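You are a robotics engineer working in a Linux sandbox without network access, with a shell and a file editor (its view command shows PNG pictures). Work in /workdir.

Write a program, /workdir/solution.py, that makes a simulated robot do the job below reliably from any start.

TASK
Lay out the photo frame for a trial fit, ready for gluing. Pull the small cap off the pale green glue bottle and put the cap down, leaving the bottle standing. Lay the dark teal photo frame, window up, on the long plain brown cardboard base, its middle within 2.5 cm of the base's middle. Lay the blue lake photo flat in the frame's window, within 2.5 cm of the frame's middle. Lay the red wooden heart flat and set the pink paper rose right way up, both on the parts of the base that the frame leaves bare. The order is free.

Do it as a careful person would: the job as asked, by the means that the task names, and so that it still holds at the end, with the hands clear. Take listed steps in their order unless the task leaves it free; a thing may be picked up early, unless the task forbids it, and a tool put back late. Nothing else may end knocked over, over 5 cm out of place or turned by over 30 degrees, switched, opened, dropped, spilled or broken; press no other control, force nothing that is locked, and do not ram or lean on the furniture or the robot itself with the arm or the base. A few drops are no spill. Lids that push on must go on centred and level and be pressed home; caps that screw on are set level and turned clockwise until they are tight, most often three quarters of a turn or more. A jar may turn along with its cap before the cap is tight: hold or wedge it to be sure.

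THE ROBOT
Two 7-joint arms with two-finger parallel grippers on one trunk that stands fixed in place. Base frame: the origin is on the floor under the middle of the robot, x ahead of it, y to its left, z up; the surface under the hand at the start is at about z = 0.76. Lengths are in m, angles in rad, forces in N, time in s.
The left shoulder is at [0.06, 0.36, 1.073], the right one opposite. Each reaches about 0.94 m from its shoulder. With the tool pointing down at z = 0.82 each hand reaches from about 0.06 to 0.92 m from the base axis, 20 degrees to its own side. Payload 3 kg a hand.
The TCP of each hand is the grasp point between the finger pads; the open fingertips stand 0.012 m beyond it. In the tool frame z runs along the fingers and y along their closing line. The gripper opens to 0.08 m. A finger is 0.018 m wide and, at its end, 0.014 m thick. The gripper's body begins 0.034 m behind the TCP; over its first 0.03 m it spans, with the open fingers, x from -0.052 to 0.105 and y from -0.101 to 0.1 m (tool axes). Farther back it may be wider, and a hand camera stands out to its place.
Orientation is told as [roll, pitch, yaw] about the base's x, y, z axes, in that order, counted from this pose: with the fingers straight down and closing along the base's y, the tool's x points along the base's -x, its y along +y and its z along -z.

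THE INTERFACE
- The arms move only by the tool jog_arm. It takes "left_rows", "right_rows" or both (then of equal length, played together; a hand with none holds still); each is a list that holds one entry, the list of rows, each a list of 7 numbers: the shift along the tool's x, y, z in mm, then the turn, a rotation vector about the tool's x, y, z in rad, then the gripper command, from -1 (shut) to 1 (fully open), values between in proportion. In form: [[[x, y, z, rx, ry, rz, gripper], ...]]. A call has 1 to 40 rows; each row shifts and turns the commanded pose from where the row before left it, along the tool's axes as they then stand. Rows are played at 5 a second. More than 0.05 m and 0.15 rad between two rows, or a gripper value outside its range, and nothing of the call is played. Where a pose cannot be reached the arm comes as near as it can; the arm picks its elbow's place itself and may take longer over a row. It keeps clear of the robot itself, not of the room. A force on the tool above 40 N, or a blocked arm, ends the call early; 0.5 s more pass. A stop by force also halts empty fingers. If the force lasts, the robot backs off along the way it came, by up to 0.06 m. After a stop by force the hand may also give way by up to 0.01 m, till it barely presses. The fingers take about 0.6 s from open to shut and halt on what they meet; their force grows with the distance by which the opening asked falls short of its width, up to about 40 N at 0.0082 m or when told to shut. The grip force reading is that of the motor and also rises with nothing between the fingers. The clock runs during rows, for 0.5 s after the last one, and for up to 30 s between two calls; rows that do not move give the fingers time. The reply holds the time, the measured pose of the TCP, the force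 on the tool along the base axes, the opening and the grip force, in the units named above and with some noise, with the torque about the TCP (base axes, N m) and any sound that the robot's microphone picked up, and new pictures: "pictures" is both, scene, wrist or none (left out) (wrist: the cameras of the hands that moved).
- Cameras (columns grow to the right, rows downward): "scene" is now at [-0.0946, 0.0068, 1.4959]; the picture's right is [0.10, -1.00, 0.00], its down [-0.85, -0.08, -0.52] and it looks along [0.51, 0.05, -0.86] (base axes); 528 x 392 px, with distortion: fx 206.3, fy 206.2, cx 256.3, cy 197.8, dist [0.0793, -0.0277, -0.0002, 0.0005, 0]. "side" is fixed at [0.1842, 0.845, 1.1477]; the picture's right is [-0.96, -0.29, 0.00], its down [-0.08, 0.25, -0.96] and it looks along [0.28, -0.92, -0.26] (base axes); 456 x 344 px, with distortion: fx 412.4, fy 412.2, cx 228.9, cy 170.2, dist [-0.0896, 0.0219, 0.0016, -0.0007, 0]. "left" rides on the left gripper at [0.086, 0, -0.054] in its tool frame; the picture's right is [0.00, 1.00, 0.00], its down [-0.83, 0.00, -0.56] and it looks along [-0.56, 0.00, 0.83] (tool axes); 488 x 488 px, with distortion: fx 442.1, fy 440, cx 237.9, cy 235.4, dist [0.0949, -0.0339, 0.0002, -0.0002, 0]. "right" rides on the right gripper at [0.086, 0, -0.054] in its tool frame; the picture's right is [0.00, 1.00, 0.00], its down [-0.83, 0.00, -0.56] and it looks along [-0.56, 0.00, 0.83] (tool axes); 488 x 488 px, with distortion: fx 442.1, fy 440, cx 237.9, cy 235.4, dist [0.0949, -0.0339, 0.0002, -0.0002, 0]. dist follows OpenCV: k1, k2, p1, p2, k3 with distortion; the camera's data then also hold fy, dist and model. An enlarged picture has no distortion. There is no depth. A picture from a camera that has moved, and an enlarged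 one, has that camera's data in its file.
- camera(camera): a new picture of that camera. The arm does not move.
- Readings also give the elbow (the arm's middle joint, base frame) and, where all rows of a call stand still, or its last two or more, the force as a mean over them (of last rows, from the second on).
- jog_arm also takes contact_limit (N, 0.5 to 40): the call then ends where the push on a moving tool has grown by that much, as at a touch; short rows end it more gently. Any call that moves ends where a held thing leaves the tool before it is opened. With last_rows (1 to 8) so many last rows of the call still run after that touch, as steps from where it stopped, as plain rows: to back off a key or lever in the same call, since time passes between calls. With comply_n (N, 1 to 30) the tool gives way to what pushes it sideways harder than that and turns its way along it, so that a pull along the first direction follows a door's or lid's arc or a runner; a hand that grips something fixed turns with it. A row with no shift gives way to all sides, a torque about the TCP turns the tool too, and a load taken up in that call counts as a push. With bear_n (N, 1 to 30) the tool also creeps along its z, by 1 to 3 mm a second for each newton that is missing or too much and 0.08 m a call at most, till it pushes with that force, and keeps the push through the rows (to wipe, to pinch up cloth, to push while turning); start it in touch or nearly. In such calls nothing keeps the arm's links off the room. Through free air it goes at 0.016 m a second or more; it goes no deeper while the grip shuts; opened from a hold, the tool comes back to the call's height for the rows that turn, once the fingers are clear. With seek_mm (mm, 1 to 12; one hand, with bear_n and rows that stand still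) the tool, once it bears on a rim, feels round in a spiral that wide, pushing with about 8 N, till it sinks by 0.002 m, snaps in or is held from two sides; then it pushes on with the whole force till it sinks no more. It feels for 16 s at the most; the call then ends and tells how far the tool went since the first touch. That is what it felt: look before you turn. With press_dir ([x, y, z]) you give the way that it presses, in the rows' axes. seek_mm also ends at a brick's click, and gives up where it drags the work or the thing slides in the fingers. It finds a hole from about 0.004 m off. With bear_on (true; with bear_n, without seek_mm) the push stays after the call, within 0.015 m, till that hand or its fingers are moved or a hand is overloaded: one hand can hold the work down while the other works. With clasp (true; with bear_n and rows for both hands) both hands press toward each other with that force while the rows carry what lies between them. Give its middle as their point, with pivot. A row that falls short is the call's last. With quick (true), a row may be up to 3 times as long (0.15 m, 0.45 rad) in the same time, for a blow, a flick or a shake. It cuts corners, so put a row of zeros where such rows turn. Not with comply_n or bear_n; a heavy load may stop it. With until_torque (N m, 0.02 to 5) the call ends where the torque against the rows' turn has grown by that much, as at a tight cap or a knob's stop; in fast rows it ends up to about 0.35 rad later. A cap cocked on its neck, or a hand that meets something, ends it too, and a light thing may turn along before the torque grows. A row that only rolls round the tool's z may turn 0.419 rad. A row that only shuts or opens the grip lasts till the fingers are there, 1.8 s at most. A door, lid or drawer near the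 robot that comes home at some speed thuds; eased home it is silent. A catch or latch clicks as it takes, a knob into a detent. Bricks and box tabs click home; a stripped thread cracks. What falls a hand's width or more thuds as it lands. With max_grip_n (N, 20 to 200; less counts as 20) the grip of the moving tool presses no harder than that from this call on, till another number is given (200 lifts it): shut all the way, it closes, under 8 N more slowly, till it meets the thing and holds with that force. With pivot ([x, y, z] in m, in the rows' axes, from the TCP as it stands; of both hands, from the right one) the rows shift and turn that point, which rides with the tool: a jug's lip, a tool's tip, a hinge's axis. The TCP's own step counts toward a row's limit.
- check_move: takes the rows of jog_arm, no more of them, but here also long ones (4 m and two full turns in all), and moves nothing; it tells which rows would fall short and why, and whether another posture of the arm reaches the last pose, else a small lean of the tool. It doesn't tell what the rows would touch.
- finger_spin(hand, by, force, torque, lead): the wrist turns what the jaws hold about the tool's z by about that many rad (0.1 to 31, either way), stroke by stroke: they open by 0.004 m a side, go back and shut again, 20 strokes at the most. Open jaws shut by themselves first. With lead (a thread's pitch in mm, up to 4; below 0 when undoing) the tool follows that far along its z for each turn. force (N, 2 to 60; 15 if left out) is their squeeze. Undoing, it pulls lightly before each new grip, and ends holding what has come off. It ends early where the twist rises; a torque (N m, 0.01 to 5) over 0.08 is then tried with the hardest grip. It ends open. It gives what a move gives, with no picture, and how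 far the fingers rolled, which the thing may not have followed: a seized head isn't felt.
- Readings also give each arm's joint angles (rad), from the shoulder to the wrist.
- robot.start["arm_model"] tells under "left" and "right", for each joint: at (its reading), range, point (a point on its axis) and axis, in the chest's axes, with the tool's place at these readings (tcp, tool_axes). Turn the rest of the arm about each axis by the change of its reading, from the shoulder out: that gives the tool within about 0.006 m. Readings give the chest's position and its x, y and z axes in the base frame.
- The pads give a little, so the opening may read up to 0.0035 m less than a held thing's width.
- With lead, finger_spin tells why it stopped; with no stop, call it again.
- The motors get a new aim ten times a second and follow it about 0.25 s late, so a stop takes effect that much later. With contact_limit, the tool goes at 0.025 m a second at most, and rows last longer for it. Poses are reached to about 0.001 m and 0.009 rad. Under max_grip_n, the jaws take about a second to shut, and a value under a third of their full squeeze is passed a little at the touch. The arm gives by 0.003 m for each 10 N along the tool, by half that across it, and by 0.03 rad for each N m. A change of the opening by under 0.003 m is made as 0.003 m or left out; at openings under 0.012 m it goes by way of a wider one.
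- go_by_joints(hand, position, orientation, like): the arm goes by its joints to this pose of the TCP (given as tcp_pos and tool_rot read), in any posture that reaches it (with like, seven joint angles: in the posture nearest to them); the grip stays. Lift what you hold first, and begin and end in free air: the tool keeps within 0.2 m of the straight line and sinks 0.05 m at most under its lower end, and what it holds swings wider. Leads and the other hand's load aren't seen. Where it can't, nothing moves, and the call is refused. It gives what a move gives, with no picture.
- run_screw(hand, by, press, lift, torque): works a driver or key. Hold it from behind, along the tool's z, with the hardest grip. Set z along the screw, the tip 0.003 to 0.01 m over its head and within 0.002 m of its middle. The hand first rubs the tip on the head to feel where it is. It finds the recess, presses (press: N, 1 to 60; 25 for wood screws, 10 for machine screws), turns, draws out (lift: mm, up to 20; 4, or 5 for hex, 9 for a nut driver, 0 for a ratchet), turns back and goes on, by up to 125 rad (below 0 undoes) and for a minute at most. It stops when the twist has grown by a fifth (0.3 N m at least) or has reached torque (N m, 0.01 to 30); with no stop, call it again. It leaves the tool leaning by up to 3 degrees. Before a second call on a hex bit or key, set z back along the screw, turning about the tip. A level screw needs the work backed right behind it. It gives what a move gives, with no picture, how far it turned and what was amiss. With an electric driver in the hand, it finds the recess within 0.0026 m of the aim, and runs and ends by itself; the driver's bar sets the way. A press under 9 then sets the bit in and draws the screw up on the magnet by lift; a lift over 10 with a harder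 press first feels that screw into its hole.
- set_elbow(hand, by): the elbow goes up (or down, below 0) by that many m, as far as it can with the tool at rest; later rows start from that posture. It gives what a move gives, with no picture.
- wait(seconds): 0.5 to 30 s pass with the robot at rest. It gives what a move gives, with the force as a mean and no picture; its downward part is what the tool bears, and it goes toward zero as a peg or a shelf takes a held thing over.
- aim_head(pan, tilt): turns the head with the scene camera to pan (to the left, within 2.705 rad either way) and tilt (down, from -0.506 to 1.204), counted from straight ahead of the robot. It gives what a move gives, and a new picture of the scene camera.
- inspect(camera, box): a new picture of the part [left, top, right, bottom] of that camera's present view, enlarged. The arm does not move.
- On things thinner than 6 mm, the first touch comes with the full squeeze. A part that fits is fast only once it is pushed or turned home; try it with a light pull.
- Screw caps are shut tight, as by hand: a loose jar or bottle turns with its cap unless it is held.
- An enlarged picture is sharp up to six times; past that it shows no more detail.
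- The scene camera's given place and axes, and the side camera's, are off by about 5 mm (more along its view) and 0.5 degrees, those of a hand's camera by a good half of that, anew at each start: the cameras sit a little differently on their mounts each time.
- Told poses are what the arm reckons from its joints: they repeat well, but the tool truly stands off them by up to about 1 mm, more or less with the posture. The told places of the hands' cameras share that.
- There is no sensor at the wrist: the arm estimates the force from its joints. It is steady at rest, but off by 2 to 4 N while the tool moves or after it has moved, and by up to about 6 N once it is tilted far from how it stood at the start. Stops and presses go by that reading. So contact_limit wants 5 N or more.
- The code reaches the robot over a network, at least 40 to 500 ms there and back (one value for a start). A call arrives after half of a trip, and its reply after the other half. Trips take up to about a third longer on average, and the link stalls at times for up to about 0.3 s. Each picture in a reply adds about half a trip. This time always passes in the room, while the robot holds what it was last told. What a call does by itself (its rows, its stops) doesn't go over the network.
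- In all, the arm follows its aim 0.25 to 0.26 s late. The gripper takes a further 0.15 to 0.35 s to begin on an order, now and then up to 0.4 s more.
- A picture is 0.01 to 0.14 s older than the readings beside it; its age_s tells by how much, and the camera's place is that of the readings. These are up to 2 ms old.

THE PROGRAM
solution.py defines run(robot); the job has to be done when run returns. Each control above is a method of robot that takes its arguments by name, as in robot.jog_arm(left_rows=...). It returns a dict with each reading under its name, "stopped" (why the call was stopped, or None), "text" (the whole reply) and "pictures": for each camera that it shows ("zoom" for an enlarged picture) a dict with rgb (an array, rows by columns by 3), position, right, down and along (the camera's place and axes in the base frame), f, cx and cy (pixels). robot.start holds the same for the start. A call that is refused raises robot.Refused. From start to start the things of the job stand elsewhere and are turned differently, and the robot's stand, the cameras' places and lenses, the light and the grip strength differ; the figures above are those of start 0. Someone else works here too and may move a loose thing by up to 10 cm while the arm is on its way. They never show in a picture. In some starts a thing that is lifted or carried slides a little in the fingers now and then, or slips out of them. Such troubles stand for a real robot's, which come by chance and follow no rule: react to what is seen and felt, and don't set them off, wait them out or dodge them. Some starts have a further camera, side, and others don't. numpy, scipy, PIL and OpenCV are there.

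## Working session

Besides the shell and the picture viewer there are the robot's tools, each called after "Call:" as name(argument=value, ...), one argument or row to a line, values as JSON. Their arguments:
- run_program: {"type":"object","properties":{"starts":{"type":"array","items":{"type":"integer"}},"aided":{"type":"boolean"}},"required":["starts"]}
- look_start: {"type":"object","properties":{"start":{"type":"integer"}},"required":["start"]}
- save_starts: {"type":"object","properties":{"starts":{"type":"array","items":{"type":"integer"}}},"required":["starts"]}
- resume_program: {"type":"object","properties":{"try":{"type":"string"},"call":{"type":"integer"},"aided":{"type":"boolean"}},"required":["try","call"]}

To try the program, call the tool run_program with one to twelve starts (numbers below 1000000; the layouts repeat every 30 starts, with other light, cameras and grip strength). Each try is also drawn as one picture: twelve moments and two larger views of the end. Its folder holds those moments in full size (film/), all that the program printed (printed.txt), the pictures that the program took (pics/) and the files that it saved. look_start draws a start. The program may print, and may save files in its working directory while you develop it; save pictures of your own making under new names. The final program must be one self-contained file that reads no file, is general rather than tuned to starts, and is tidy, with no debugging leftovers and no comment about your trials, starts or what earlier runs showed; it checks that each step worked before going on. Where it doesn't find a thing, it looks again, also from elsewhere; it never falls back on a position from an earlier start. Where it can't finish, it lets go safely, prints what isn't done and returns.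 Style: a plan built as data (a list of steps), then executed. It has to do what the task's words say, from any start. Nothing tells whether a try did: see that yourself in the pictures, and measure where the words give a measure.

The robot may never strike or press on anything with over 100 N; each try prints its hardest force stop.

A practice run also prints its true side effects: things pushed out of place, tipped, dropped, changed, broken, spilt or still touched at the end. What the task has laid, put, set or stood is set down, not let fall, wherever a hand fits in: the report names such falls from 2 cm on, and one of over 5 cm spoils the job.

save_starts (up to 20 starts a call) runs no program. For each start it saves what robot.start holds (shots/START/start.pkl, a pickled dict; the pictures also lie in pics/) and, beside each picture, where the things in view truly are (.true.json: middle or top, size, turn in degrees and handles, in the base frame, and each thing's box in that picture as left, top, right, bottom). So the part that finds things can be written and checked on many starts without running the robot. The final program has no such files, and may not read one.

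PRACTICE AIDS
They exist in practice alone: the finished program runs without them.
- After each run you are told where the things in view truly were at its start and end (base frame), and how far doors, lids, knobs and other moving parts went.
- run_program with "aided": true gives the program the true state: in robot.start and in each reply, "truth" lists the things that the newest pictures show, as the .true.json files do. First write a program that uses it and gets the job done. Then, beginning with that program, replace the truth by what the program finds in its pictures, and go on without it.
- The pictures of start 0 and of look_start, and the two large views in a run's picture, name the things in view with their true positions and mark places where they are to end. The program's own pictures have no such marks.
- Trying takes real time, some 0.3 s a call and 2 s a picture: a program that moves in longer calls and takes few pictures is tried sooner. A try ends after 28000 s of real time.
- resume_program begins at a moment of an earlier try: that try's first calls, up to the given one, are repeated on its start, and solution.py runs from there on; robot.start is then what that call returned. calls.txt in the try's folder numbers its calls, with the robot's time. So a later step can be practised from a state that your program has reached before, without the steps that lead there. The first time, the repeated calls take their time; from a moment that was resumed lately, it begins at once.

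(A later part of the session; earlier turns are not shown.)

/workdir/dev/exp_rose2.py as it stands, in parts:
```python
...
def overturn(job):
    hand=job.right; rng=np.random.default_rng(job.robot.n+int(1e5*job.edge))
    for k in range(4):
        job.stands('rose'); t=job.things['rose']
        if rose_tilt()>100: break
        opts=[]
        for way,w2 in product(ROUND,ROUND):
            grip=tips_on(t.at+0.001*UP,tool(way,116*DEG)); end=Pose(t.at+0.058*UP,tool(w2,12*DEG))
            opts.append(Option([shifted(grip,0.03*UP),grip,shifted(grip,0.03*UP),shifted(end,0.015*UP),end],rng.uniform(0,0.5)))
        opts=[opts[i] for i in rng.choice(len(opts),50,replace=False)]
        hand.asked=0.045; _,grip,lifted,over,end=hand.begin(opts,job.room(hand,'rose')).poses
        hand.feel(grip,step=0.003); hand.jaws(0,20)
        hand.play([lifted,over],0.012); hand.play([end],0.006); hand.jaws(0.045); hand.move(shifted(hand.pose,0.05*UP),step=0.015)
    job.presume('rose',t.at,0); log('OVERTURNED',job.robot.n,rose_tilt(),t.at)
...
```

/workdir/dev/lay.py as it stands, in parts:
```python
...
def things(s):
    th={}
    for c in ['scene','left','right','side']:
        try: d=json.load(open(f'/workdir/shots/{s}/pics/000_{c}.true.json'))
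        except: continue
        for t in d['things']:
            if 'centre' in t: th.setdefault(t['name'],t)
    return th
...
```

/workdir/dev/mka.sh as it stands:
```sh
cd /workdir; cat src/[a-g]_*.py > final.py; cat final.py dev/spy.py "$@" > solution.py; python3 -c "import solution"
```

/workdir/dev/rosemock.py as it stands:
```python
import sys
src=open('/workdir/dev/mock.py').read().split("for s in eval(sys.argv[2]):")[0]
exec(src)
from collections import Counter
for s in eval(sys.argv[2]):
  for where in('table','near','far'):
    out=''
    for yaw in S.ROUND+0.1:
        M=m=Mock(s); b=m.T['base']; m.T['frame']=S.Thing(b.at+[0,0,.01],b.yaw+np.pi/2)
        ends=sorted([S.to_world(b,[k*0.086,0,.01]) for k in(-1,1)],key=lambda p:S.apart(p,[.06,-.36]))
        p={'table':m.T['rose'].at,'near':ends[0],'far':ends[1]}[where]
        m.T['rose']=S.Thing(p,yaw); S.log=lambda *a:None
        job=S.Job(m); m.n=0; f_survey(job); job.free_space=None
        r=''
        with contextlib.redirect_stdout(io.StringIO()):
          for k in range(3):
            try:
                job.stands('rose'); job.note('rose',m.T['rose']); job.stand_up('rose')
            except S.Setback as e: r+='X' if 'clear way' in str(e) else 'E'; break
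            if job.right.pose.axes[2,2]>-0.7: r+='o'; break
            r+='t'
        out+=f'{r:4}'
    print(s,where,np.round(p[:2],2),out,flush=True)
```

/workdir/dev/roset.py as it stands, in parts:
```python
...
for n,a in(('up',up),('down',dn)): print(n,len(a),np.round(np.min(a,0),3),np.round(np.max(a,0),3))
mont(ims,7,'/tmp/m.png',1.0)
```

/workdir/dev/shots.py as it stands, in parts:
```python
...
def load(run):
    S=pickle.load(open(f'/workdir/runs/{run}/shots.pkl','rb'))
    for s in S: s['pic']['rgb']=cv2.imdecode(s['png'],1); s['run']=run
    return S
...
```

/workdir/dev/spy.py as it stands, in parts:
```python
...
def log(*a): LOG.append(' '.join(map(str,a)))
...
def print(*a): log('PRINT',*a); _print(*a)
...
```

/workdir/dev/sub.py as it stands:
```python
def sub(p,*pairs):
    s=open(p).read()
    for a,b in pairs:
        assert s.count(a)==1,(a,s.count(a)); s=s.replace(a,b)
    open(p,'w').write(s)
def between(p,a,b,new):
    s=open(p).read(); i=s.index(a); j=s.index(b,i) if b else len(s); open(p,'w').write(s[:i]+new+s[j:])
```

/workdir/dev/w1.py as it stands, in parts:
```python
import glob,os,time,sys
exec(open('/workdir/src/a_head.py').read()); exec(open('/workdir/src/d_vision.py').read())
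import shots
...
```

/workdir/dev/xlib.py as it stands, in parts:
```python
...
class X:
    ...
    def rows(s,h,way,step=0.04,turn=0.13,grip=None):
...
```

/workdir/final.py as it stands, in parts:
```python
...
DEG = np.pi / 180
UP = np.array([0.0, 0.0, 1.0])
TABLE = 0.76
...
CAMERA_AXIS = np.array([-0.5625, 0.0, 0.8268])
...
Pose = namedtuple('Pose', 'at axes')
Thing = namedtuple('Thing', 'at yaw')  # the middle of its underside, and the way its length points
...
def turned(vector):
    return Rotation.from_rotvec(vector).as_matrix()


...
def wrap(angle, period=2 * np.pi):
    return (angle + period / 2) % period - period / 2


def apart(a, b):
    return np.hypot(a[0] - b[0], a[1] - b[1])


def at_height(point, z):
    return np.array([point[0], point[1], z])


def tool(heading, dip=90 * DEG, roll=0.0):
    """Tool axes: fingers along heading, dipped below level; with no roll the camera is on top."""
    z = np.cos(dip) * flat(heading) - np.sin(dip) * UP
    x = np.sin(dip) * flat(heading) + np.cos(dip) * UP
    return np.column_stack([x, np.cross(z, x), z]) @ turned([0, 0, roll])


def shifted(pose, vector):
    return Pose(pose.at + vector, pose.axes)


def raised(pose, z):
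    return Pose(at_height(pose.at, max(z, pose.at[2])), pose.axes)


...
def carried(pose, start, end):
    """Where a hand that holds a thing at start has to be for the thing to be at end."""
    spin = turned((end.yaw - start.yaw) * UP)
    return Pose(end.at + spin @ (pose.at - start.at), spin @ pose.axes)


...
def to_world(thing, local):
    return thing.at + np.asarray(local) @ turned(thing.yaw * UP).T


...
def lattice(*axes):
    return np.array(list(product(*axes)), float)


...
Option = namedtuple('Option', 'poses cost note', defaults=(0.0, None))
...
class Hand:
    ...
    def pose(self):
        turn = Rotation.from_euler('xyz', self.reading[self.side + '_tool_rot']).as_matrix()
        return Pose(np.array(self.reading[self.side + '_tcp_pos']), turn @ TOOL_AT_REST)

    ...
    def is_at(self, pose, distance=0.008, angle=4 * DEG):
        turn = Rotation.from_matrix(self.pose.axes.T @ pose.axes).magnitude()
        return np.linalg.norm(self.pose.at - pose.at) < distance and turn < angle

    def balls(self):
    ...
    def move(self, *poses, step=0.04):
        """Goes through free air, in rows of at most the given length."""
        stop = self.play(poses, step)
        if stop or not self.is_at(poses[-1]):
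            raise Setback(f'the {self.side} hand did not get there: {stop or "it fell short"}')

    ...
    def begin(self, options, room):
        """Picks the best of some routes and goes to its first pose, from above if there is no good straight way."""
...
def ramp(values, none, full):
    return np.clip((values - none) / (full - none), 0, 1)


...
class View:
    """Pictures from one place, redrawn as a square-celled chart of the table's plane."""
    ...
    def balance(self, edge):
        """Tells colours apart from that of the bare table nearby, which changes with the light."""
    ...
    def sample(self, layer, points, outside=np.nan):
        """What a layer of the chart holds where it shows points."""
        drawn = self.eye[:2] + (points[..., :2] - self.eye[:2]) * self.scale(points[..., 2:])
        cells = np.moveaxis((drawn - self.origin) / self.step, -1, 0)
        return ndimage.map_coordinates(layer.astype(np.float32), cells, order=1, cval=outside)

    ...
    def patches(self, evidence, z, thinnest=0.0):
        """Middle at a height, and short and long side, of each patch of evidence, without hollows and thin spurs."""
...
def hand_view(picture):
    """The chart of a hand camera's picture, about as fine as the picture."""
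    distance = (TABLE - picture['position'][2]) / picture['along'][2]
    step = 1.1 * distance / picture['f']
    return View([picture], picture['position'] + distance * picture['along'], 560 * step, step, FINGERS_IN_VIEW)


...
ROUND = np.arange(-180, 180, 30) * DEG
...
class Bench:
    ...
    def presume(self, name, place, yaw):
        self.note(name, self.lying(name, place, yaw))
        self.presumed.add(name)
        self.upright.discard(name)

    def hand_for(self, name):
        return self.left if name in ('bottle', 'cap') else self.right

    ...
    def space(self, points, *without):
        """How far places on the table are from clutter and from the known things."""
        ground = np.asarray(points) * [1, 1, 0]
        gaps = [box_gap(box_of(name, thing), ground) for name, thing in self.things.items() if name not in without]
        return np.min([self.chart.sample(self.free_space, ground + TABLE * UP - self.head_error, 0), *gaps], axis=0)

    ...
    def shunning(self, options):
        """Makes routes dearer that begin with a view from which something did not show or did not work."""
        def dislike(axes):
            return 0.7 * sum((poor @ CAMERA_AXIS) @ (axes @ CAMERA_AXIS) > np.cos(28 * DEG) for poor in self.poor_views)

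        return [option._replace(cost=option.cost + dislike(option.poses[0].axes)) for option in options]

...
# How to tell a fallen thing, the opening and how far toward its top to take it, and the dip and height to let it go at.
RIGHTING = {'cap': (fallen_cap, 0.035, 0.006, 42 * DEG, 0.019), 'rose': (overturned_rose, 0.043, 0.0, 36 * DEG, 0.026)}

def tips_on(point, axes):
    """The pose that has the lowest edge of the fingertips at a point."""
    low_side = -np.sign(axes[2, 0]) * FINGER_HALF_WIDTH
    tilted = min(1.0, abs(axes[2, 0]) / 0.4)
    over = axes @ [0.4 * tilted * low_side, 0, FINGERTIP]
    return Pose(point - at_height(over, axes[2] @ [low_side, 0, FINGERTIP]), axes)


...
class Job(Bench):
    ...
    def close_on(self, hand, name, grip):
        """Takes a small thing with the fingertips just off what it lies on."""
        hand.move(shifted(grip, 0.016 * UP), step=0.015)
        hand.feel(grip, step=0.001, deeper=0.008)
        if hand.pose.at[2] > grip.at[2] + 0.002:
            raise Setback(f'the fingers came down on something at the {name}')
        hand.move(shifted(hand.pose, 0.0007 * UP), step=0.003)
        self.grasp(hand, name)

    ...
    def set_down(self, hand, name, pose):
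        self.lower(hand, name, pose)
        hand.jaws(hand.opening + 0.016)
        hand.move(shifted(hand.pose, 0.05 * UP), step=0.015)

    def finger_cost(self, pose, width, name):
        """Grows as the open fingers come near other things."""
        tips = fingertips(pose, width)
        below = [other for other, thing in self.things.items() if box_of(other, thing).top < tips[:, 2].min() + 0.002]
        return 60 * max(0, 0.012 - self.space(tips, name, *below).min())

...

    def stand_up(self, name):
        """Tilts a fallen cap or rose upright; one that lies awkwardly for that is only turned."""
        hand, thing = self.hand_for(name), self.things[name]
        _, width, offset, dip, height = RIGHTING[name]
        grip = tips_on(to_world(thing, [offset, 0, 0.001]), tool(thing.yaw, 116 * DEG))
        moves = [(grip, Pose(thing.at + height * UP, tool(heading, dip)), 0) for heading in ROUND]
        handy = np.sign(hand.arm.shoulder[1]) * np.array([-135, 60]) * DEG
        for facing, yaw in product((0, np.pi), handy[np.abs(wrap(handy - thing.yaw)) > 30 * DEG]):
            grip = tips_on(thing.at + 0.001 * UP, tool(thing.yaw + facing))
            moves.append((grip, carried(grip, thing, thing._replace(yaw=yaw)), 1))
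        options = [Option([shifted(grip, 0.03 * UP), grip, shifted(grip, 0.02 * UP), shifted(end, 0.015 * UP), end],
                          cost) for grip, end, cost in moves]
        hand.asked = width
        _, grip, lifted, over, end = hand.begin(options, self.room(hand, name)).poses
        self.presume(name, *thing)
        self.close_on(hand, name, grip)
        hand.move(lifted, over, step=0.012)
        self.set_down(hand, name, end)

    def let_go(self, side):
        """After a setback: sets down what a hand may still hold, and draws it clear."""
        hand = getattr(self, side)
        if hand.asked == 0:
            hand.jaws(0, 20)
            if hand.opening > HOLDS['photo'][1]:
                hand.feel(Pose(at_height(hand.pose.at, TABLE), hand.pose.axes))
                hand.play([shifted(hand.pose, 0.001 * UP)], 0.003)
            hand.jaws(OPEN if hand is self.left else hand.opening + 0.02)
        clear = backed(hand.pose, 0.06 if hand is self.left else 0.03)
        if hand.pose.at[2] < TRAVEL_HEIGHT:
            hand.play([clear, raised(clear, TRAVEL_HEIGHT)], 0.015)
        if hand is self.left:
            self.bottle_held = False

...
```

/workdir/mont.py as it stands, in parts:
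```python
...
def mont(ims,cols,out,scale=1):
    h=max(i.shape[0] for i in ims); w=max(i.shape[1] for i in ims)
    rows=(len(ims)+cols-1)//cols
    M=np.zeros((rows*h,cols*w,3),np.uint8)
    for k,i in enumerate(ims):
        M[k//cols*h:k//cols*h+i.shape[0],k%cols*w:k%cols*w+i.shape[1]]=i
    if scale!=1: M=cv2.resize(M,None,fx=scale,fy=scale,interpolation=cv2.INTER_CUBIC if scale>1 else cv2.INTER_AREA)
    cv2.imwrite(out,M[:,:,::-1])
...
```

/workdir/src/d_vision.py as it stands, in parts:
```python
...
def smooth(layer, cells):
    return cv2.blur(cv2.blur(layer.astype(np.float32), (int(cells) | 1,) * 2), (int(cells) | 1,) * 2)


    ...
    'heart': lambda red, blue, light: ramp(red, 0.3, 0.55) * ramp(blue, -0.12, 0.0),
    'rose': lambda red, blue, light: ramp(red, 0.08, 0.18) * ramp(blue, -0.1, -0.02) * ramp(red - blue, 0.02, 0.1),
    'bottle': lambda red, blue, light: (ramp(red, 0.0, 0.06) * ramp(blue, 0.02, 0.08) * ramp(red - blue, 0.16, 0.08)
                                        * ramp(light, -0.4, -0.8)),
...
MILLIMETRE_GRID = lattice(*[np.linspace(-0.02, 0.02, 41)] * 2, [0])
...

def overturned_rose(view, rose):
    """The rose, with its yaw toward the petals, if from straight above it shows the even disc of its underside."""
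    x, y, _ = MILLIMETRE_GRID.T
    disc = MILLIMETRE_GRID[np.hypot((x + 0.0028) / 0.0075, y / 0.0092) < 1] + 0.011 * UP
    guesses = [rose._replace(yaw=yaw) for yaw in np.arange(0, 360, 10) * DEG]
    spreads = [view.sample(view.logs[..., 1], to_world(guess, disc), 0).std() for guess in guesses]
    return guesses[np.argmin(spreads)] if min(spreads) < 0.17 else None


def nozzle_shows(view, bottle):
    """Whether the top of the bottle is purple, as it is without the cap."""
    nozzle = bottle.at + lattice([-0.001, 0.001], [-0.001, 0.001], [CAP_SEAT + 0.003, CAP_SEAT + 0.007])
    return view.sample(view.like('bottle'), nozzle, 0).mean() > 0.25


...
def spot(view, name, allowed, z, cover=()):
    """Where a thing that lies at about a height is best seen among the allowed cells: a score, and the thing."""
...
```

```bash
cd /workdir/dev && cat > rosed.py <<'EOF'
import sys,numpy as np,cv2,importlib.util,shots,re,glob,os,pickle
sys.path.insert(0,'/workdir'); from mont import mont
spec=importlib.util.spec_from_file_location('S','/workdir/final.py'); S=importlib.util.module_from_spec(spec); spec.loader.exec_module(S)
def data():
    D=[]
    for p in sorted(glob.glob('/workdir/runs/02[789]_*')+glob.glob('/workdir/runs/03[0-9]_*')):
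        run=os.path.basename(p)
        if run=='030_start31' or not os.path.exists(p+'/log.txt'): continue
        L=open(p+'/log.txt').read()
        tilt={int(m[0]):int(m[1]) for m in re.findall(r"TOP (\d+) .*'tilt': (\d+)",L)}
        tilt.update({int(m[0]):int(m[1]) for m in re.findall(r"STANDS (\d+) rose \w+ tilt (\d+)",L)})
        if run=='029_start13': tilt={k:v for k,v in tilt.items() if k<400}; tilt.update({68:144,78:144,94:144})
        if run=='029_start5': tilt={k:v for k,v in tilt.items() if k<100}
        for s in shots.load(run):
            if s['call'] in tilt and s['cam']=='right' and s['truth']['rose']: s['tilt']=tilt[s['call']]; del s['png']; D.append(s)
    return D
EOF
cat > /tmp/f.py <<'EOF'
import sys; sys.path.insert(0,'/workdir/dev')
from rosed import *
D=data(); G=S.MILLIMETRE_GRID; rows=[]; ims=[]
for s in D:
    v=S.hand_view(s['pic']).balance(s['edge']); t=S.at_height(s['truth']['rose'][0],s['truth']['rose'][0][2] if s['truth']['rose'][0][2]<0.775 else .77)
    if np.linalg.norm((t-v.eye)[:2])>0.05: continue
    z=0.76 if t[2]<0.769 else 0.77
    r,b,l=np.moveaxis(v.tint,-1,0); ev=S.ramp(r+b,0.14,0.26)*S.ramp(r,0.04,0.12)
    c=min((m for m,_ in v.patches(ev,z+0.006)),key=lambda m:S.apart(m,t),default=None)
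    core=G[np.hypot(G[:,0],G[:,1])<0.006]+c+0.003*S.UP; body=G[np.hypot(G[:,0],G[:,1])<0.010]+c
    f=lambda L,P:v.sample(L,P,0)
    lg=v.logs[...,1]; hp=np.abs(cv2.GaussianBlur(lg,(0,0),1)-cv2.GaussianBlur(lg,(0,0),3))
    rows.append((s['tilt']>20,np.percentile(f(r,body),10),np.percentile(f(b,body),90),np.percentile(f(r-b,body),10),np.percentile(f(r+b,body),10),np.median(f(r+b,core)),f(r+b,core).std(),np.median(f(l,core)),np.percentile(f(lg,core),25)-np.percentile(f(lg,body),90),np.median(f(hp,core))))
    if s['tilt']>20:
        P=S.lattice(np.linspace(-.02,.02,100),np.linspace(-.02,.02,100),[0.003]).reshape(100,100,3)+c
        ims.append(np.dstack([np.exp(v.sample(v.logs[...,k],P,2))-8 for k in range(3)]).clip(0,255).astype(np.uint8))
R=np.array(rows,float); np.set_printoptions(precision=3,suppress=True,linewidth=150)
print('r10 b90 r-b10 r+b10 core(r+b) corestd light core-rim hp')
for k in(0,1): A=R[R[:,0]==k,1:]; print(k,len(A)); print(np.percentile(A,[0,5,50,95,100],axis=0))
mont(ims,13,'/tmp/m.png',1.0)
EOF
python3 /tmp/f.py
```

```text
r10 b90 r-b10 r+b10 core(r+b) corestd light core-rim hp
0 99
[[ 0.213  0.099  0.101  0.277  0.387  0.032 -1.742 -1.443  0.037]
 [ 0.225  0.106  0.119  0.301  0.411  0.052 -1.648 -1.368  0.055]
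 [ 0.239  0.114  0.15   0.315  0.444  0.088 -1.428 -1.163  0.086]
 [ 0.248  0.129  0.167  0.334  0.481  0.111 -1.216 -0.935  0.119]
 [ 0.254  0.14   0.17   0.341  0.502  0.121 -1.141 -0.675  0.137]]
1 89
[[ 0.155  0.077  0.017  0.234  0.264  0.004 -0.764 -0.747  0.002]
 [ 0.165  0.079  0.047  0.241  0.271  0.007 -0.674 -0.648  0.003]
 [ 0.19   0.089  0.114  0.265  0.287  0.012 -0.132 -0.063  0.005]
 [ 0.207  0.122  0.127  0.288  0.317  0.016  0.11  -0.011  0.013]
 [ 0.215  0.139  0.143  0.293  0.329  0.019  0.206 -0.009  0.028]]
```

View /tmp/m.png

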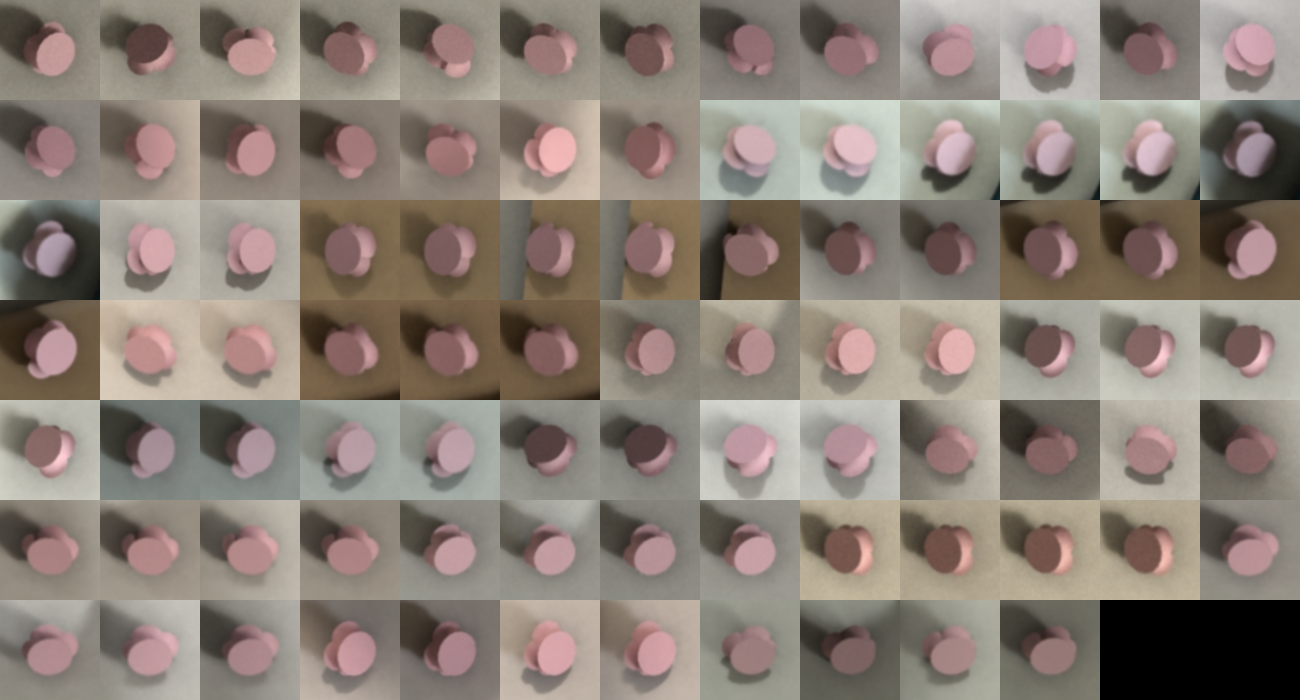

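```bash
cd /workdir && cat > /tmp/ed.py <<'EOF'
import sys; sys.path.insert(0,'/workdir/dev')
from sub import *
sub('/workdir/src/d_vision.py',
("""    'rose': lambda red, blue, light: ramp(red, 0.08, 0.18) * ramp(blue, -0.1, -0.02) * ramp(red - blue, 0.02, 0.1),
""","""    'rose': lambda red, blue, light: (ramp(red, 0.08, 0.18) * ramp(blue, -0.1, -0.02)
                                      * np.maximum(ramp(red - blue, 0.02, 0.1), ramp(light, -0.6, -0.35))),
"""))
between('/workdir/src/d_vision.py','def overturned_rose(','def nozzle_shows(','''def overturned_rose(view, rose):
    """The rose, with its yaw toward the petals, if from straight above it shows its pale and even underside."""
    x, y, _ = MILLIMETRE_GRID.T
    disc = MILLIMETRE_GRID[np.hypot((x + 0.0028) / 0.0065, y / 0.008) < 1] + 0.011 * UP
    light = view.tint[..., 2]
    rough = np.abs(light - smooth(light, 5))
    roughness, guess = min(((view.sample(rough, to_world(rose._replace(yaw=yaw), disc), 0).mean(), yaw)
                            for yaw in np.arange(0, 360, 10) * DEG))
    rose = rose._replace(yaw=guess)
    return rose if roughness < 0.03 and np.median(view.sample(light, to_world(rose, disc), 0)) > -1 else None


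''')
EOF
python3 /tmp/ed.py && sh dev/mka.sh && cat > /tmp/f2.py <<'EOF'
import sys; sys.path.insert(0,'/workdir/dev')
from rosed import *
D=data(); G=S.MILLIMETRE_GRID; rows=[]; ims=[]
for s in D:
    v=S.hand_view(s['pic']).balance(s['edge']); t=s['truth']['rose'][0]
    if np.linalg.norm((t-v.eye)[:2])>0.05: continue
    z=0.76 if t[2]<0.769 else 0.77
    sc,g=S.spot(v,'rose',v.seen,z)
    if sc<0.5: print('miss',s['run'],s['call'],sc); continue
    x,y,_=G.T; light=v.tint[...,2]; row=[s['tilt']>20,sc]; ys=[]
    for (a,b),k in(((0.0065,0.008),5),((0.0065,0.008),7),((0.0075,0.0092),5)):
        disc=G[np.hypot((x+0.0028)/a,y/b)<1]+0.011*S.UP; rough=np.abs(light-S.smooth(light,k))
        r,yaw=min((v.sample(rough,S.to_world(g._replace(yaw=w),disc),0).mean(),w) for w in np.arange(0,360,10)*S.DEG); row.append(r); ys.append(yaw)
    r,yaw=min((v.sample(light,S.to_world(g._replace(yaw=w),disc),0).std(),w) for w in np.arange(0,360,10)*S.DEG); row.append(r); ys.append(yaw)
    row.append(np.median(v.sample(light,S.to_world(g._replace(yaw=ys[0]),disc),0))); rows.append(row)
    if s['tilt']>20:
        P=S.lattice(np.linspace(-.02,.02,100),np.linspace(-.02,.02,100),[0.011]).reshape(100,100,3)+g.at
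        im=np.dstack([np.exp(v.sample(v.logs[...,k],P,2))-8 for k in range(3)]).clip(0,255).astype(np.uint8).copy()
        for w,c,n in zip(ys,((255,255,0),(0,255,0),(0,255,255),(0,0,255)),(48,44,40,36)): cv2.line(im,(50,50),(int(50+n*np.sin(w)),int(50+n*np.cos(w))),c,1)
        ims.append(im)
R=np.array(rows,float); np.set_printoptions(precision=3,suppress=True,linewidth=150)
for k in(0,1): A=R[R[:,0]==k,1:]; print(k,len(A)); print(np.percentile(A,[0,5,50,95,100],axis=0))
mont(ims,13,'/tmp/m.png',1.0)
EOF
python3 /tmp/f2.py
```

```text
0 99
[[ 0.669  0.04   0.055  0.041  0.242 -1.543]
 [ 0.691  0.064  0.085  0.063  0.346 -1.461]
 [ 0.728  0.091  0.123  0.087  0.447 -1.127]
 [ 0.759  0.113  0.148  0.104  0.511 -0.928]
 [ 0.782  0.119  0.152  0.11   0.541 -0.874]]
1 89
[[ 0.632  0.004  0.007  0.007  0.02  -0.768]
 [ 0.667  0.005  0.008  0.009  0.031 -0.676]
 [ 0.709  0.009  0.016  0.017  0.05  -0.135]
 [ 0.811  0.019  0.03   0.032  0.125  0.102]
 [ 0.866  0.022  0.044  0.036  0.315  0.204]]
```

View /tmp/m.png

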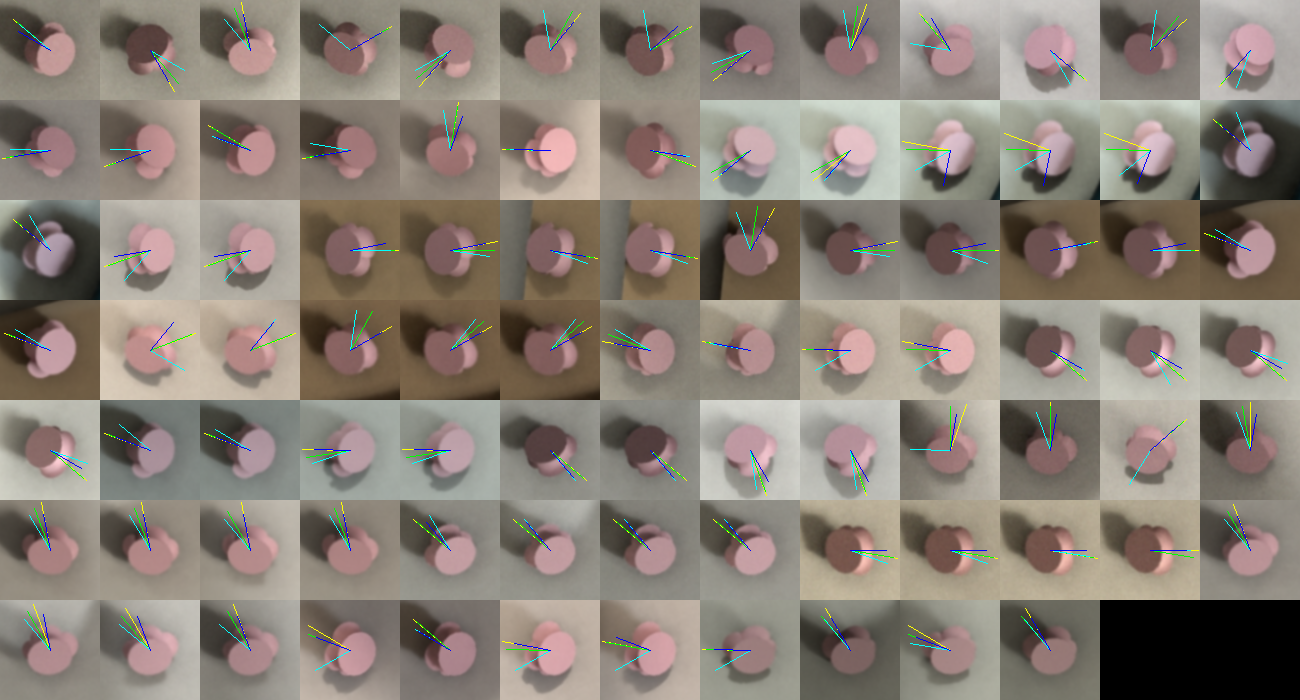

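```bash
cd /workdir && cat > /tmp/ed.py <<'EOF'
import sys; sys.path.insert(0,'/workdir/dev')
from sub import *
between('/workdir/src/d_vision.py','def overturned_rose(','def nozzle_shows(','''def overturned_rose(view, rose):
    """The rose, with its yaw toward the petals, if from straight above it shows its pale and even underside."""
    x, y, _ = MILLIMETRE_GRID.T
    disc = MILLIMETRE_GRID[np.hypot((x + 0.0028) / 0.0065, y / 0.008) < 1] + 0.011 * UP
    light = view.tint[..., 2]
    rough = np.abs(light - smooth(light, 5))
    rose = min((rose._replace(yaw=yaw) for yaw in np.arange(0, 360, 10) * DEG),
               key=lambda guess: view.sample(rough, to_world(guess, disc), 0).mean())
    disc = to_world(rose, disc)
    return rose if view.sample(rough, disc, 0).mean() < 0.03 and view.sample(light, disc, 0).mean() > -0.95 else None


''')
sub('/workdir/src/a_head.py',
("""def at_height(point, z):""","""def angle_between(axes, others):
    return np.arccos(np.clip((np.sum(axes * others) - 1) / 2, -1, 1))


def at_height(point, z):"""))
sub('/workdir/src/c_hand.py',
("""        turn = Rotation.from_matrix(self.pose.axes.T @ pose.axes).magnitude()
        return np.linalg.norm(self.pose.at - pose.at) < distance and turn < angle
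""","""        return np.linalg.norm(self.pose.at - pose.at) < distance and angle_between(self.pose.axes, pose.axes) < angle
"""))
sub('/workdir/src/e_job.py',
("""            return 0.7 * sum((poor @ CAMERA_AXIS) @ (axes @ CAMERA_AXIS) > np.cos(28 * DEG) for poor in self.poor_views)
""","""            return 0.7 * sum(angle_between(poor, axes) < 50 * DEG for poor in self.poor_views)
"""))
sub('/workdir/src/f_work.py',
("""        if hand.pose.at[2] > grip.at[2] + 0.002:
""","""        if hand.pose.at[2] > grip.at[2] + 0.002:
            self.poor_views.append(grip.axes)
"""))
between('/workdir/src/f_work.py','    def stand_up(self, name):','    def let_go(self, side):','''    def clear_spot(self, name):
        """A place on the table, near a small thing, with room for the fingers all round."""
        own = at_height(self.things[name].at, TABLE)
        places = own + lattice(*[np.linspace(-0.1, 0.1, 11)] * 2, [0])
        room = np.minimum(self.space(places, name), places[:, 0] - self.edge)
        stretch = np.maximum(np.linalg.norm((places - self.hand_for(name).arm.shoulder)[:, :2], axis=1) - 0.66, 0)
        return places[np.argmax(np.minimum(room, 0.05) - 0.2 * np.linalg.norm(places - own, axis=1) - 0.4 * stretch)]

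    def stand_up(self, name):
        """Tilts a fallen cap or rose upright in a clear place; one that lies awkwardly is only moved and turned."""
        hand, thing, spot = self.hand_for(name), self.things[name], self.clear_spot(name)
        _, width, offset, dip, height = RIGHTING[name]
        grip = tips_on(to_world(thing, [offset, 0, 0.001]), tool(thing.yaw, 116 * DEG))
        moves = [(grip, Pose(spot + height * UP, tool(heading, dip)), 0) for heading in ROUND]
        handy = np.sign(hand.arm.shoulder[1]) * np.array([-135, 60]) * DEG
        for way, yaw in product(ROUND, handy[np.abs(wrap(handy - thing.yaw)) > 30 * DEG]):
            grip = tips_on(thing.at + 0.001 * UP, tool(thing.yaw + way))
            moves.append((grip, carried(grip, thing, Thing(spot, yaw)), 1 + abs(np.sin(way))))
        options = []
        for grip, end, cost in moves:
            lifted = shifted(grip, 0.025 * UP)
            options.append(Option([lifted, grip, lifted, raised(end, lifted.at[2]), end],
                                  cost + 3 * self.finger_cost(grip, width, name)))
        hand.asked = width
        _, grip, lifted, over, end = hand.begin(self.shunning(options), self.room(hand, name)).poses
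        self.close_on(hand, name, grip)
        try:
            hand.move(lifted, over, step=0.012)
            self.set_down(hand, name, end)
        finally:
            self.presume(name, hand.pose.at, 0.0)

''')
sub('/workdir/src/f_work.py',("(overturned_rose, 0.043,","(overturned_rose, 0.038,"))
EOF
python3 /tmp/ed.py && sh dev/mka.sh && awk 'length>120' final.py; cat > /tmp/f3.py <<'EOF'
import sys; sys.path.insert(0,'/workdir/dev')
from rosed import *
from collections import Counter
c=Counter()
for s in data():
    v=S.hand_view(s['pic']).balance(s['edge']); t=s['truth']['rose'][0]
    if np.linalg.norm((t-v.eye)[:2])>0.05: continue
    sc,g=S.spot(v,'rose',v.seen,0.76 if t[2]<0.769 else 0.77)
    c[s['tilt'],bool(S.overturned_rose(v,g))]+=1
print(c)
# the new look of the rose against the old one, in all surveys and hand views of whole runs
spec=importlib.util.spec_from_file_location('O','/workdir/final_before_rose.py'); O=importlib.util.module_from_spec(spec); spec.loader.exec_module(O)
n=0; d=[]
for p in sorted(glob.glob('/workdir/runs/02[3-6]_*')):
    if not os.path.exists(p+'/shots.pkl'): continue
    X=shots.load(os.path.basename(p)); z=[s for s in X if s['cam']=='zoom'][:4]
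    views=[(S.View([s['pic'] for s in z],[0.7,0],1.25,0.002),X[-1]['edge'],'survey')]+[(S.hand_view(s['pic']),s['edge'],s['call']) for s in X if s['cam']=='right' and s['tag']=='rose']+[(S.hand_view(s['pic']),s['edge'],s['call']) for s in X if s['cam']=='right' and s['tag']=='base'][-2:]
    for v,e,tag in views:
        v.balance(e); ok=v.seen&(v.places[...,0]>e)&(v.places[...,1]<0.48); a=S.spot(v,'rose',ok,0.76); v.__class__=O.View; b=O.spot(v,'rose',ok,0.76); n+=1
        if abs(a[0]-b[0])>0.08 or (a[1] and b[1] and S.apart(a[1].at,b[1].at)>0.002): print(p[-11:],tag,round(a[0],2),round(b[0],2),a[1] and np.round(a[1].at,3),b[1] and np.round(b[1].at,3))
print(n)
EOF
python3 /tmp/f3.py
```

```text
Counter({(0, False): 99, (144, True): 89})
110
```

```bash
cd /workdir/dev && (OMP_NUM_THREADS=1 timeout 560 python3 rosemock.py ../solution.py "[0,12,7,8,1,21,18]" > /tmp/a.txt 2>&1 & OMP_NUM_THREADS=1 timeout 560 python3 rosemock.py ../solution.py "[17,29,5,13,23,20,27]" > /tmp/b.txt 2>&1; wait); cat /tmp/a.txt /tmp/b.txt
```

```text
0 table [ 0.34 -0.34] to  to  to  o   o   o   o   o   o   o   X   o   
0 near [ 0.46 -0.19] to  to  to  to  o   o   o   to  to  to  o   to  
0 far [ 0.63 -0.18] o   to  to  to  o   to  o   to  to  to  o   o   
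12 table [ 0.41 -0.38] o   o   o   o   o   o   o   o   o   o   o   to  
12 near [ 0.63 -0.35] to  to  to  o   o   to  to  to  o   o   o   to  
12 far [ 0.63 -0.18] to  to  o   o   o   tto to  to  to  o   o   tto 
7 table [ 0.5  -0.25] to  o   o   o   o   o   o   o   o   o   o   o   
7 near [ 0.61 -0.23] o   to  to  to  o   to  o   o   to  to  o   to  
7 far [ 0.77 -0.18] o   o   to  to  o   to  to  to  to  to  o   tto 
8 table [ 0.5  -0.31] o   o   o   o   o   o   o   to  to  o   o   o   
8 near [ 0.49 -0.16] o   to  to  to  o   o   o   to  to  to  o   o   
8 far [ 0.66 -0.19] o   tto tto tto o   o   o   tto tto tto o   o   
1 table [ 0.41 -0.36] to  o   o   to  o   to  to  to  to  o   o   to  
1 near [ 0.5  -0.38] to  to  o   o   o   tto tto to  o   o   o   to  
1 far [ 0.51 -0.21] tto tto o   o   o   to  tto tto tto o   o   to  
21 table [ 0.5  -0.28] to  o   o   o   o   o   o   o   o   o   o   o   
21 near [ 0.62 -0.16] o   to  to  to  o   o   o   to  to  to  o   o   
21 far [ 0.78 -0.2 ] o   to  to  to  o   to  to  to  to  to  o   o   
18 table [ 0.53 -0.46] o   o   o   o   o   o   o   o   o   o   o   o   
18 near [ 0.68 -0.35] to  to  to  o   o   to  to  to  o   o   o   to  
18 far [ 0.68 -0.18] tX  tX  o   o   o   tX  tX  tX  o   o   o   tX  
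17 table [ 0.48 -0.32] to  o   o   o   o   o   o   o   o   o   o   o   
17 near [ 0.6  -0.22] o   to  to  to  o   to  o   o   to  to  o   to  
17 far [ 0.77 -0.18] o   o   to  to  o   to  to  to  to  to  o   tto 
29 table [ 0.42 -0.33] to  o   o   o   o   o   o   o   o   o   o   to  
29 near [ 0.48 -0.2 ] to  to  to  o   o   to  to  to  o   o   o   to  
29 far [ 0.48 -0.03] to  to  o   o   o   to  to  to  to  o   o   tto 
5 table [ 0.54 -0.29] o   o   o   o   o   o   o   o   o   o   o   o   
5 near [ 0.63 -0.26] o   o   to  to  o   to  o   o   to  to  o   to  
5 far [ 0.79 -0.21] o   o   to  to  o   to  to  to  to  to  o   tto 
13 table [ 0.46 -0.35] o   o   o   o   o   o   o   to  to  o   o   o   
13 near [ 0.47 -0.17] to  to  to  to  o   o   o   to  to  to  o   o   
13 far [ 0.63 -0.23] o   to  to  to  o   o   to  to  to  to  o   o   
23 table [ 0.4  -0.32] o   o   o   o   o   o   o   o   o   o   o   to  
23 near [ 0.48 -0.2 ] to  to  to  o   o   to  to  to  o   o   o   to  
23 far [ 0.48 -0.03] to  to  o   o   o   to  to  to  to  o   o   tto 
20 table [ 0.5  -0.26] to  o   o   o   o   o   o   to  o   o   o   o   
20 near [ 0.68 -0.25] to  to  to  o   o   to  to  to  o   o   o   to  
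20 far [ 0.68 -0.08] to  to  o   o   o   tto to  to  to  o   o   tto 
27 table [ 0.55 -0.31] o   o   o   o   o   o   o   to  o   o   o   o   
27 near [ 0.68 -0.13] tto tto tto o   o   to  to  to  to  o   o   tto 
27 far [ 0.72 -0.29] tto tto tto o   o   to  to  tto tto o   o   to  
```

```bash
cd /workdir && sed -i 's/end=Pose(t.at+0.058\*UP/end=Pose(t.at+0.052*UP/' dev/exp_rose2.py && sh dev/mka.sh dev/exp_rose2.py
```

```text
(no output)
```

Call:
run_program(
  starts=[5,13,22,65],
  aided=true,
)

```text
start 5: the program ran to its end; ended at 419 s after 204 calls; force stops 0; side effects: none; picture: runs/031_start5/film.png
truly, at the start (base frame, m): glue bottle middle [0.687, 0.16, 0.824], turned 105.0 degrees; photo frame middle [0.513, -0.051, 0.765], turned -90.0 degrees; cardboard base top [0.71, -0.234, 0.77], turned -75.0 degrees; lake photo middle [0.8, -0.06, 0.761], its own corners [[0.748, -0.034, 0.76], [0.756, -0.098, 0.76], [0.852, -0.086, 0.76], [0.844, -0.022, 0.76]], 100% lying open; wooden heart middle [0.831, -0.379, 0.762], turned -63.0 degrees; cardboard base middle [0.708, -0.234, 0.765], turned -71.0 degrees; rolled paper rose middle [0.538, -0.293, 0.766], turned 153.0 degrees; glue bottle cap middle [0.687, 0.16, 0.88], turned 105.0 degrees; cardboard dress cut-out middle [0.855, 0.235, 0.762], turned -85.0 degrees
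truly, at the end (base frame, m): glue bottle middle [0.687, 0.16, 0.824], turned 105.0 degrees; photo frame middle [0.703, -0.237, 0.775], turned -167.0 degrees; cardboard base top [0.711, -0.234, 0.77], turned -75.0 degrees; lake photo middle [0.8, -0.06, 0.761], its own corners [[0.748, -0.034, 0.76], [0.756, -0.098, 0.76], [0.852, -0.086, 0.76], [0.844, -0.022, 0.76]], 100% lying open; wooden heart middle [0.831, -0.379, 0.762], turned -63.0 degrees; cardboard base middle [0.708, -0.234, 0.765], turned -71.0 degrees; rolled paper rose middle [0.632, -0.269, 0.776], turned 55.0 degrees; green paper sheet middle [0.85, -0.568, 0.762], its own corners [[0.741, -0.423, 0.761], [0.749, -0.718, 0.77], [0.959, -0.711, 0.774], [0.951, -0.417, 0.761]], 100% lying open; masking tape roll middle [0.98, -0.25, 0.769], turned -90.0 degrees
Trying to set the rose right way up on the base: the right hand did not get there: stopped in row 7 (right hand): the held thing left the tool; the commanded pose is now the measured one.
Not done: pull the cap off and put it down; lay the photo in the window; lay the heart on the base; take the right hand clear; see that the cap stands.

start 13: the program ran to its end; ended at 377 s after 188 calls; force stops 0; side effects: none; picture: runs/031_start13/film.png
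truly, at the start (base frame, m): glue bottle middle [0.581, 0.216, 0.824], turned 5.0 degrees; photo frame middle [0.397, 0.036, 0.765], turned -90.0 degrees; cardboard base top [0.549, -0.201, 0.77], turned 67.0 degrees; lake photo middle [0.65, -0.01, 0.761], its own corners [[0.598, 0.016, 0.76], [0.606, -0.048, 0.76], [0.702, -0.036, 0.76], [0.694, 0.028, 0.76]], 100% lying open; wooden heart middle [0.747, -0.222, 0.762], turned -51.0 degrees; cardboard base middle [0.551, -0.202, 0.765], turned 71.0 degrees; rolled paper rose middle [0.462, -0.346, 0.766], turned 151.0 degrees; glue bottle cap middle [0.581, 0.216, 0.88], turned 5.0 degrees; cardboard dress cut-out middle [0.705, 0.285, 0.762], turned -85.0 degrees; cardboard strut middle [0.75, 0.36, 0.762], turned -102.0 degrees; poppies photo middle [0.625, 0.51, 0.762], its own corners [[0.582, 0.549, 0.76], [0.572, 0.486, 0.76], [0.668, 0.471, 0.76], [0.678, 0.534, 0.76]], 100% lying open; marked backing board middle [0.76, 0.485, 0.762], turned -4.0 degrees; glue brush middle [0.866, 0.393, 0.765], turned -86.0 degrees; glue pot lid middle [0.965, 0.25, 0.807], turned -90.0 degrees; masking tape roll middle [0.83, -0.2, 0.769], turned -90.0 degrees; paint brush middle [0.904, 0.423, 0.765], turned -93.0 degrees
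truly, at the end (base frame, m): glue bottle middle [0.581, 0.216, 0.824], turned 5.0 degrees; photo frame middle [0.547, -0.187, 0.775], turned -31.0 degrees; cardboard base top [0.55, -0.2, 0.77], turned 67.0 degrees; lake photo middle [0.65, -0.01, 0.761], its own corners [[0.598, 0.016, 0.76], [0.606, -0.048, 0.76], [0.702, -0.036, 0.76], [0.694, 0.028, 0.76]], 100% lying open; wooden heart middle [0.747, -0.222, 0.762], turned -51.0 degrees; cardboard base middle [0.552, -0.201, 0.765], turned 71.0 degrees; rolled paper rose middle [0.477, -0.162, 0.776], turned 0.0 degrees; glue bottle cap middle [0.581, 0.216, 0.88], turned 5.0 degrees; masking tape roll middle [0.83, -0.2, 0.769], turned -90.0 degrees; poppies photo middle [0.625, 0.51, 0.762], its own corners [[0.582, 0.549, 0.76], [0.572, 0.486, 0.76], [0.668, 0.471, 0.76], [0.678, 0.534, 0.76]], 100% lying open
Not done: pull the cap off and put it down; lay the photo in the window; lay the heart on the base; take the right hand clear; stand the bottle back in its place; see that the cap stands.

start 22: the program ran to its end; ended at 394 s after 179 calls; force stops 0; side effects: none; picture: runs/031_start22/film.png
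truly, at the start (base frame, m): glue bottle middle [0.826, 0.146, 0.824], turned 121.0 degrees; photo frame middle [0.567, -0.024, 0.765], turned -90.0 degrees; cardboard base top [0.722, -0.263, 0.77], turned 34.0 degrees; lake photo middle [0.8, -0.06, 0.761], its own corners [[0.748, -0.034, 0.76], [0.756, -0.098, 0.76], [0.852, -0.086, 0.76], [0.844, -0.023, 0.76]], 100% lying open; wooden heart middle [0.897, -0.309, 0.762], turned 34.0 degrees; cardboard base middle [0.723, -0.265, 0.765], turned 38.0 degrees; rolled paper rose middle [0.605, -0.421, 0.766], turned -55.0 degrees; glue bottle cap middle [0.826, 0.146, 0.88], turned 121.0 degrees
truly, at the end (base frame, m): glue bottle middle [0.826, 0.146, 0.824], turned 121.0 degrees; photo frame middle [0.724, -0.264, 0.775], turned 122.0 degrees; cardboard base top [0.722, -0.263, 0.77], turned 34.0 degrees; lake photo middle [0.8, -0.06, 0.761], its own corners [[0.748, -0.034, 0.76], [0.756, -0.098, 0.76], [0.852, -0.086, 0.76], [0.844, -0.023, 0.76]], 100% lying open; wooden heart middle [0.897, -0.309, 0.762], turned 34.0 degrees; cardboard base middle [0.722, -0.265, 0.765], turned 38.0 degrees; rolled paper rose middle [0.676, -0.192, 0.776], turned 159.0 degrees; masking tape roll middle [0.98, -0.25, 0.769], turned -90.0 degrees; glue bottle cap middle [0.826, 0.146, 0.88], turned 121.0 degrees; cardboard dress cut-out middle [0.855, 0.235, 0.762], turned -85.0 degrees
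Trying to set the rose right way up on the base: the right hand did not get there: stopped in row 9 (right hand): the held thing left the tool; the commanded pose is now the measured one.
Trying to set the rose right way up on the base: the right hand did not get there: stopped in row 12 (right hand): the held thing left the tool; the commanded pose is now the measured one.
Not done: pull the cap off and put it down; lay the photo in the window; lay the heart on the base; take the right hand clear; see that the cap stands.

start 65: the program ran to its end; ended at 401 s after 204 calls; force stops 0; side effects: none; picture: runs/031_start65/film.png
truly, at the start (base frame, m): glue bottle middle [0.687, 0.16, 0.824], turned 105.0 degrees; photo frame middle [0.513, -0.051, 0.765], turned -90.0 degrees; cardboard base top [0.71, -0.234, 0.77], turned -75.0 degrees; lake photo middle [0.8, -0.06, 0.761], its own corners [[0.748, -0.034, 0.76], [0.756, -0.098, 0.76], [0.852, -0.086, 0.76], [0.844, -0.022, 0.76]], 100% lying open; wooden heart middle [0.831, -0.379, 0.762], turned -63.0 degrees; cardboard base middle [0.708, -0.234, 0.765], turned -71.0 degrees; rolled paper rose middle [0.538, -0.293, 0.766], turned 153.0 degrees; glue bottle cap middle [0.687, 0.16, 0.88], turned 105.0 degrees; cardboard dress cut-out middle [0.855, 0.235, 0.762], turned -85.0 degrees; cardboard strut middle [0.9, 0.31, 0.762], turned -102.0 degrees; poppies photo middle [0.775, 0.46, 0.762], its own corners [[0.732, 0.499, 0.76], [0.722, 0.436, 0.76], [0.818, 0.421, 0.76], [0.828, 0.484, 0.76]], 100% lying open; marked backing board middle [0.91, 0.435, 0.762], turned -4.0 degrees
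truly, at the end (base frame, m): glue bottle middle [0.687, 0.16, 0.824], turned 105.0 degrees; photo frame middle [0.715, -0.232, 0.775], turned -166.0 degrees; cardboard base top [0.712, -0.233, 0.77], turned -75.0 degrees; lake photo middle [0.8, -0.06, 0.761], its own corners [[0.748, -0.034, 0.76], [0.756, -0.098, 0.76], [0.852, -0.086, 0.76], [0.844, -0.022, 0.76]], 100% lying open; wooden heart middle [0.831, -0.379, 0.762], turned -63.0 degrees; cardboard base middle [0.71, -0.233, 0.765], turned -71.0 degrees; rolled paper rose middle [0.628, -0.255, 0.776], turned -147.0 degrees; masking tape roll middle [0.98, -0.25, 0.769], turned -90.0 degrees; glue bottle cap middle [0.687, 0.16, 0.88], turned 105.0 degrees; green paper sheet middle [0.85, -0.568, 0.762], its own corners [[0.741, -0.423, 0.761], [0.749, -0.718, 0.77], [0.959, -0.711, 0.774], [0.951, -0.417, 0.761]], 100% lying open
Trying to lay the frame on the base: the frame is not in the fingers (opening 0.0000 m).
Not done: pull the cap off and put it down; lay the photo in the window; lay the heart on the base; take the right hand clear; see that the cap stands.
```

```bash
cd /workdir && for r in 5 13 22 65; do echo == $r; grep -E "STANDS|GRIP|OVERT|PRINT Try" runs/031_start$r/log.txt | cut -c1-70 | sed -E 's/STANDS [0-9]+ rose //; s/GRIP rose /g/; s/\[[^]]*\]//; s/PRINT Trying to (...).*/SETBACK \1/; s/OVERTURNED [0-9]+/\nOVER/' | tr '\n' '|' | sed 's/|OVER/\nOVER/g'; echo; done
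```

```text
== 5
True tilt 0  0|True tilt 0  0|True tilt 0  0|False tilt 144  190|
OVER 144 |False tilt 144  200|g0.0228|True tilt 0  0|g0.0228|True tilt 0  0|True tilt 0  0|True tilt 0  0|False tilt 144  90|
OVER 144 |False tilt 144  90|g0.0192|False tilt 144  170|g0.0221|SETBACK set|True tilt 0  0|g0.0234|True tilt 0  0|True tilt 0  0|True tilt 0  0|True tilt 0  0|True tilt 0  0|
OVER 0 |True tilt 0  0|
== 13
True tilt 0  0|True tilt 0  0|False tilt 144  100|
OVER 144 |False tilt 144  130|g0.023|True tilt 0  0|g0.0235|True tilt 0  0|True tilt 0  0|True tilt 0  0|True tilt 0  0|True tilt 0  0|
OVER 0 |True tilt 0  0|g0.023|True tilt 0  0|True tilt 0  0|True tilt 0  0|True tilt 0  0|True tilt 0  0|
OVER 0 |True tilt 0  0|
== 22
True tilt 0  0|True tilt 0  0|True tilt 0  0|False tilt 144  190|
OVER 144 |False tilt 144  170|g0.0236|SETBACK set|False tilt 144  290|g0.0232|True tilt 0  0|g0.0232|True tilt 0  0|True tilt 0  0|False tilt 144  260|
OVER 144 |False tilt 144  260|g0.0236|True tilt 0  0|g0.0232|True tilt 0  0|True tilt 0  0|False tilt 144  330|
OVER 144 |False tilt 144  330|g0.0228|SETBACK set|True tilt 0  0|g0.0228|True tilt 0  0|
== 65
SETBACK lay|True tilt 0  0|True tilt 0  0|False tilt 144  230|
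OVER 144 |False tilt 144  230|g0.0226|True tilt 0  0|g0.0232|True tilt 0  0|True tilt 0  0|True tilt 0  0|True tilt 0  0|True tilt 0  0|
OVER 0 |True tilt 0  0|True tilt 0  0|True tilt 0  0|True tilt 0  0|False tilt 144  210|
OVER 144 |False tilt 144  210|g0.0236|True tilt 0  0|g0.0226|True tilt 0  0|
```

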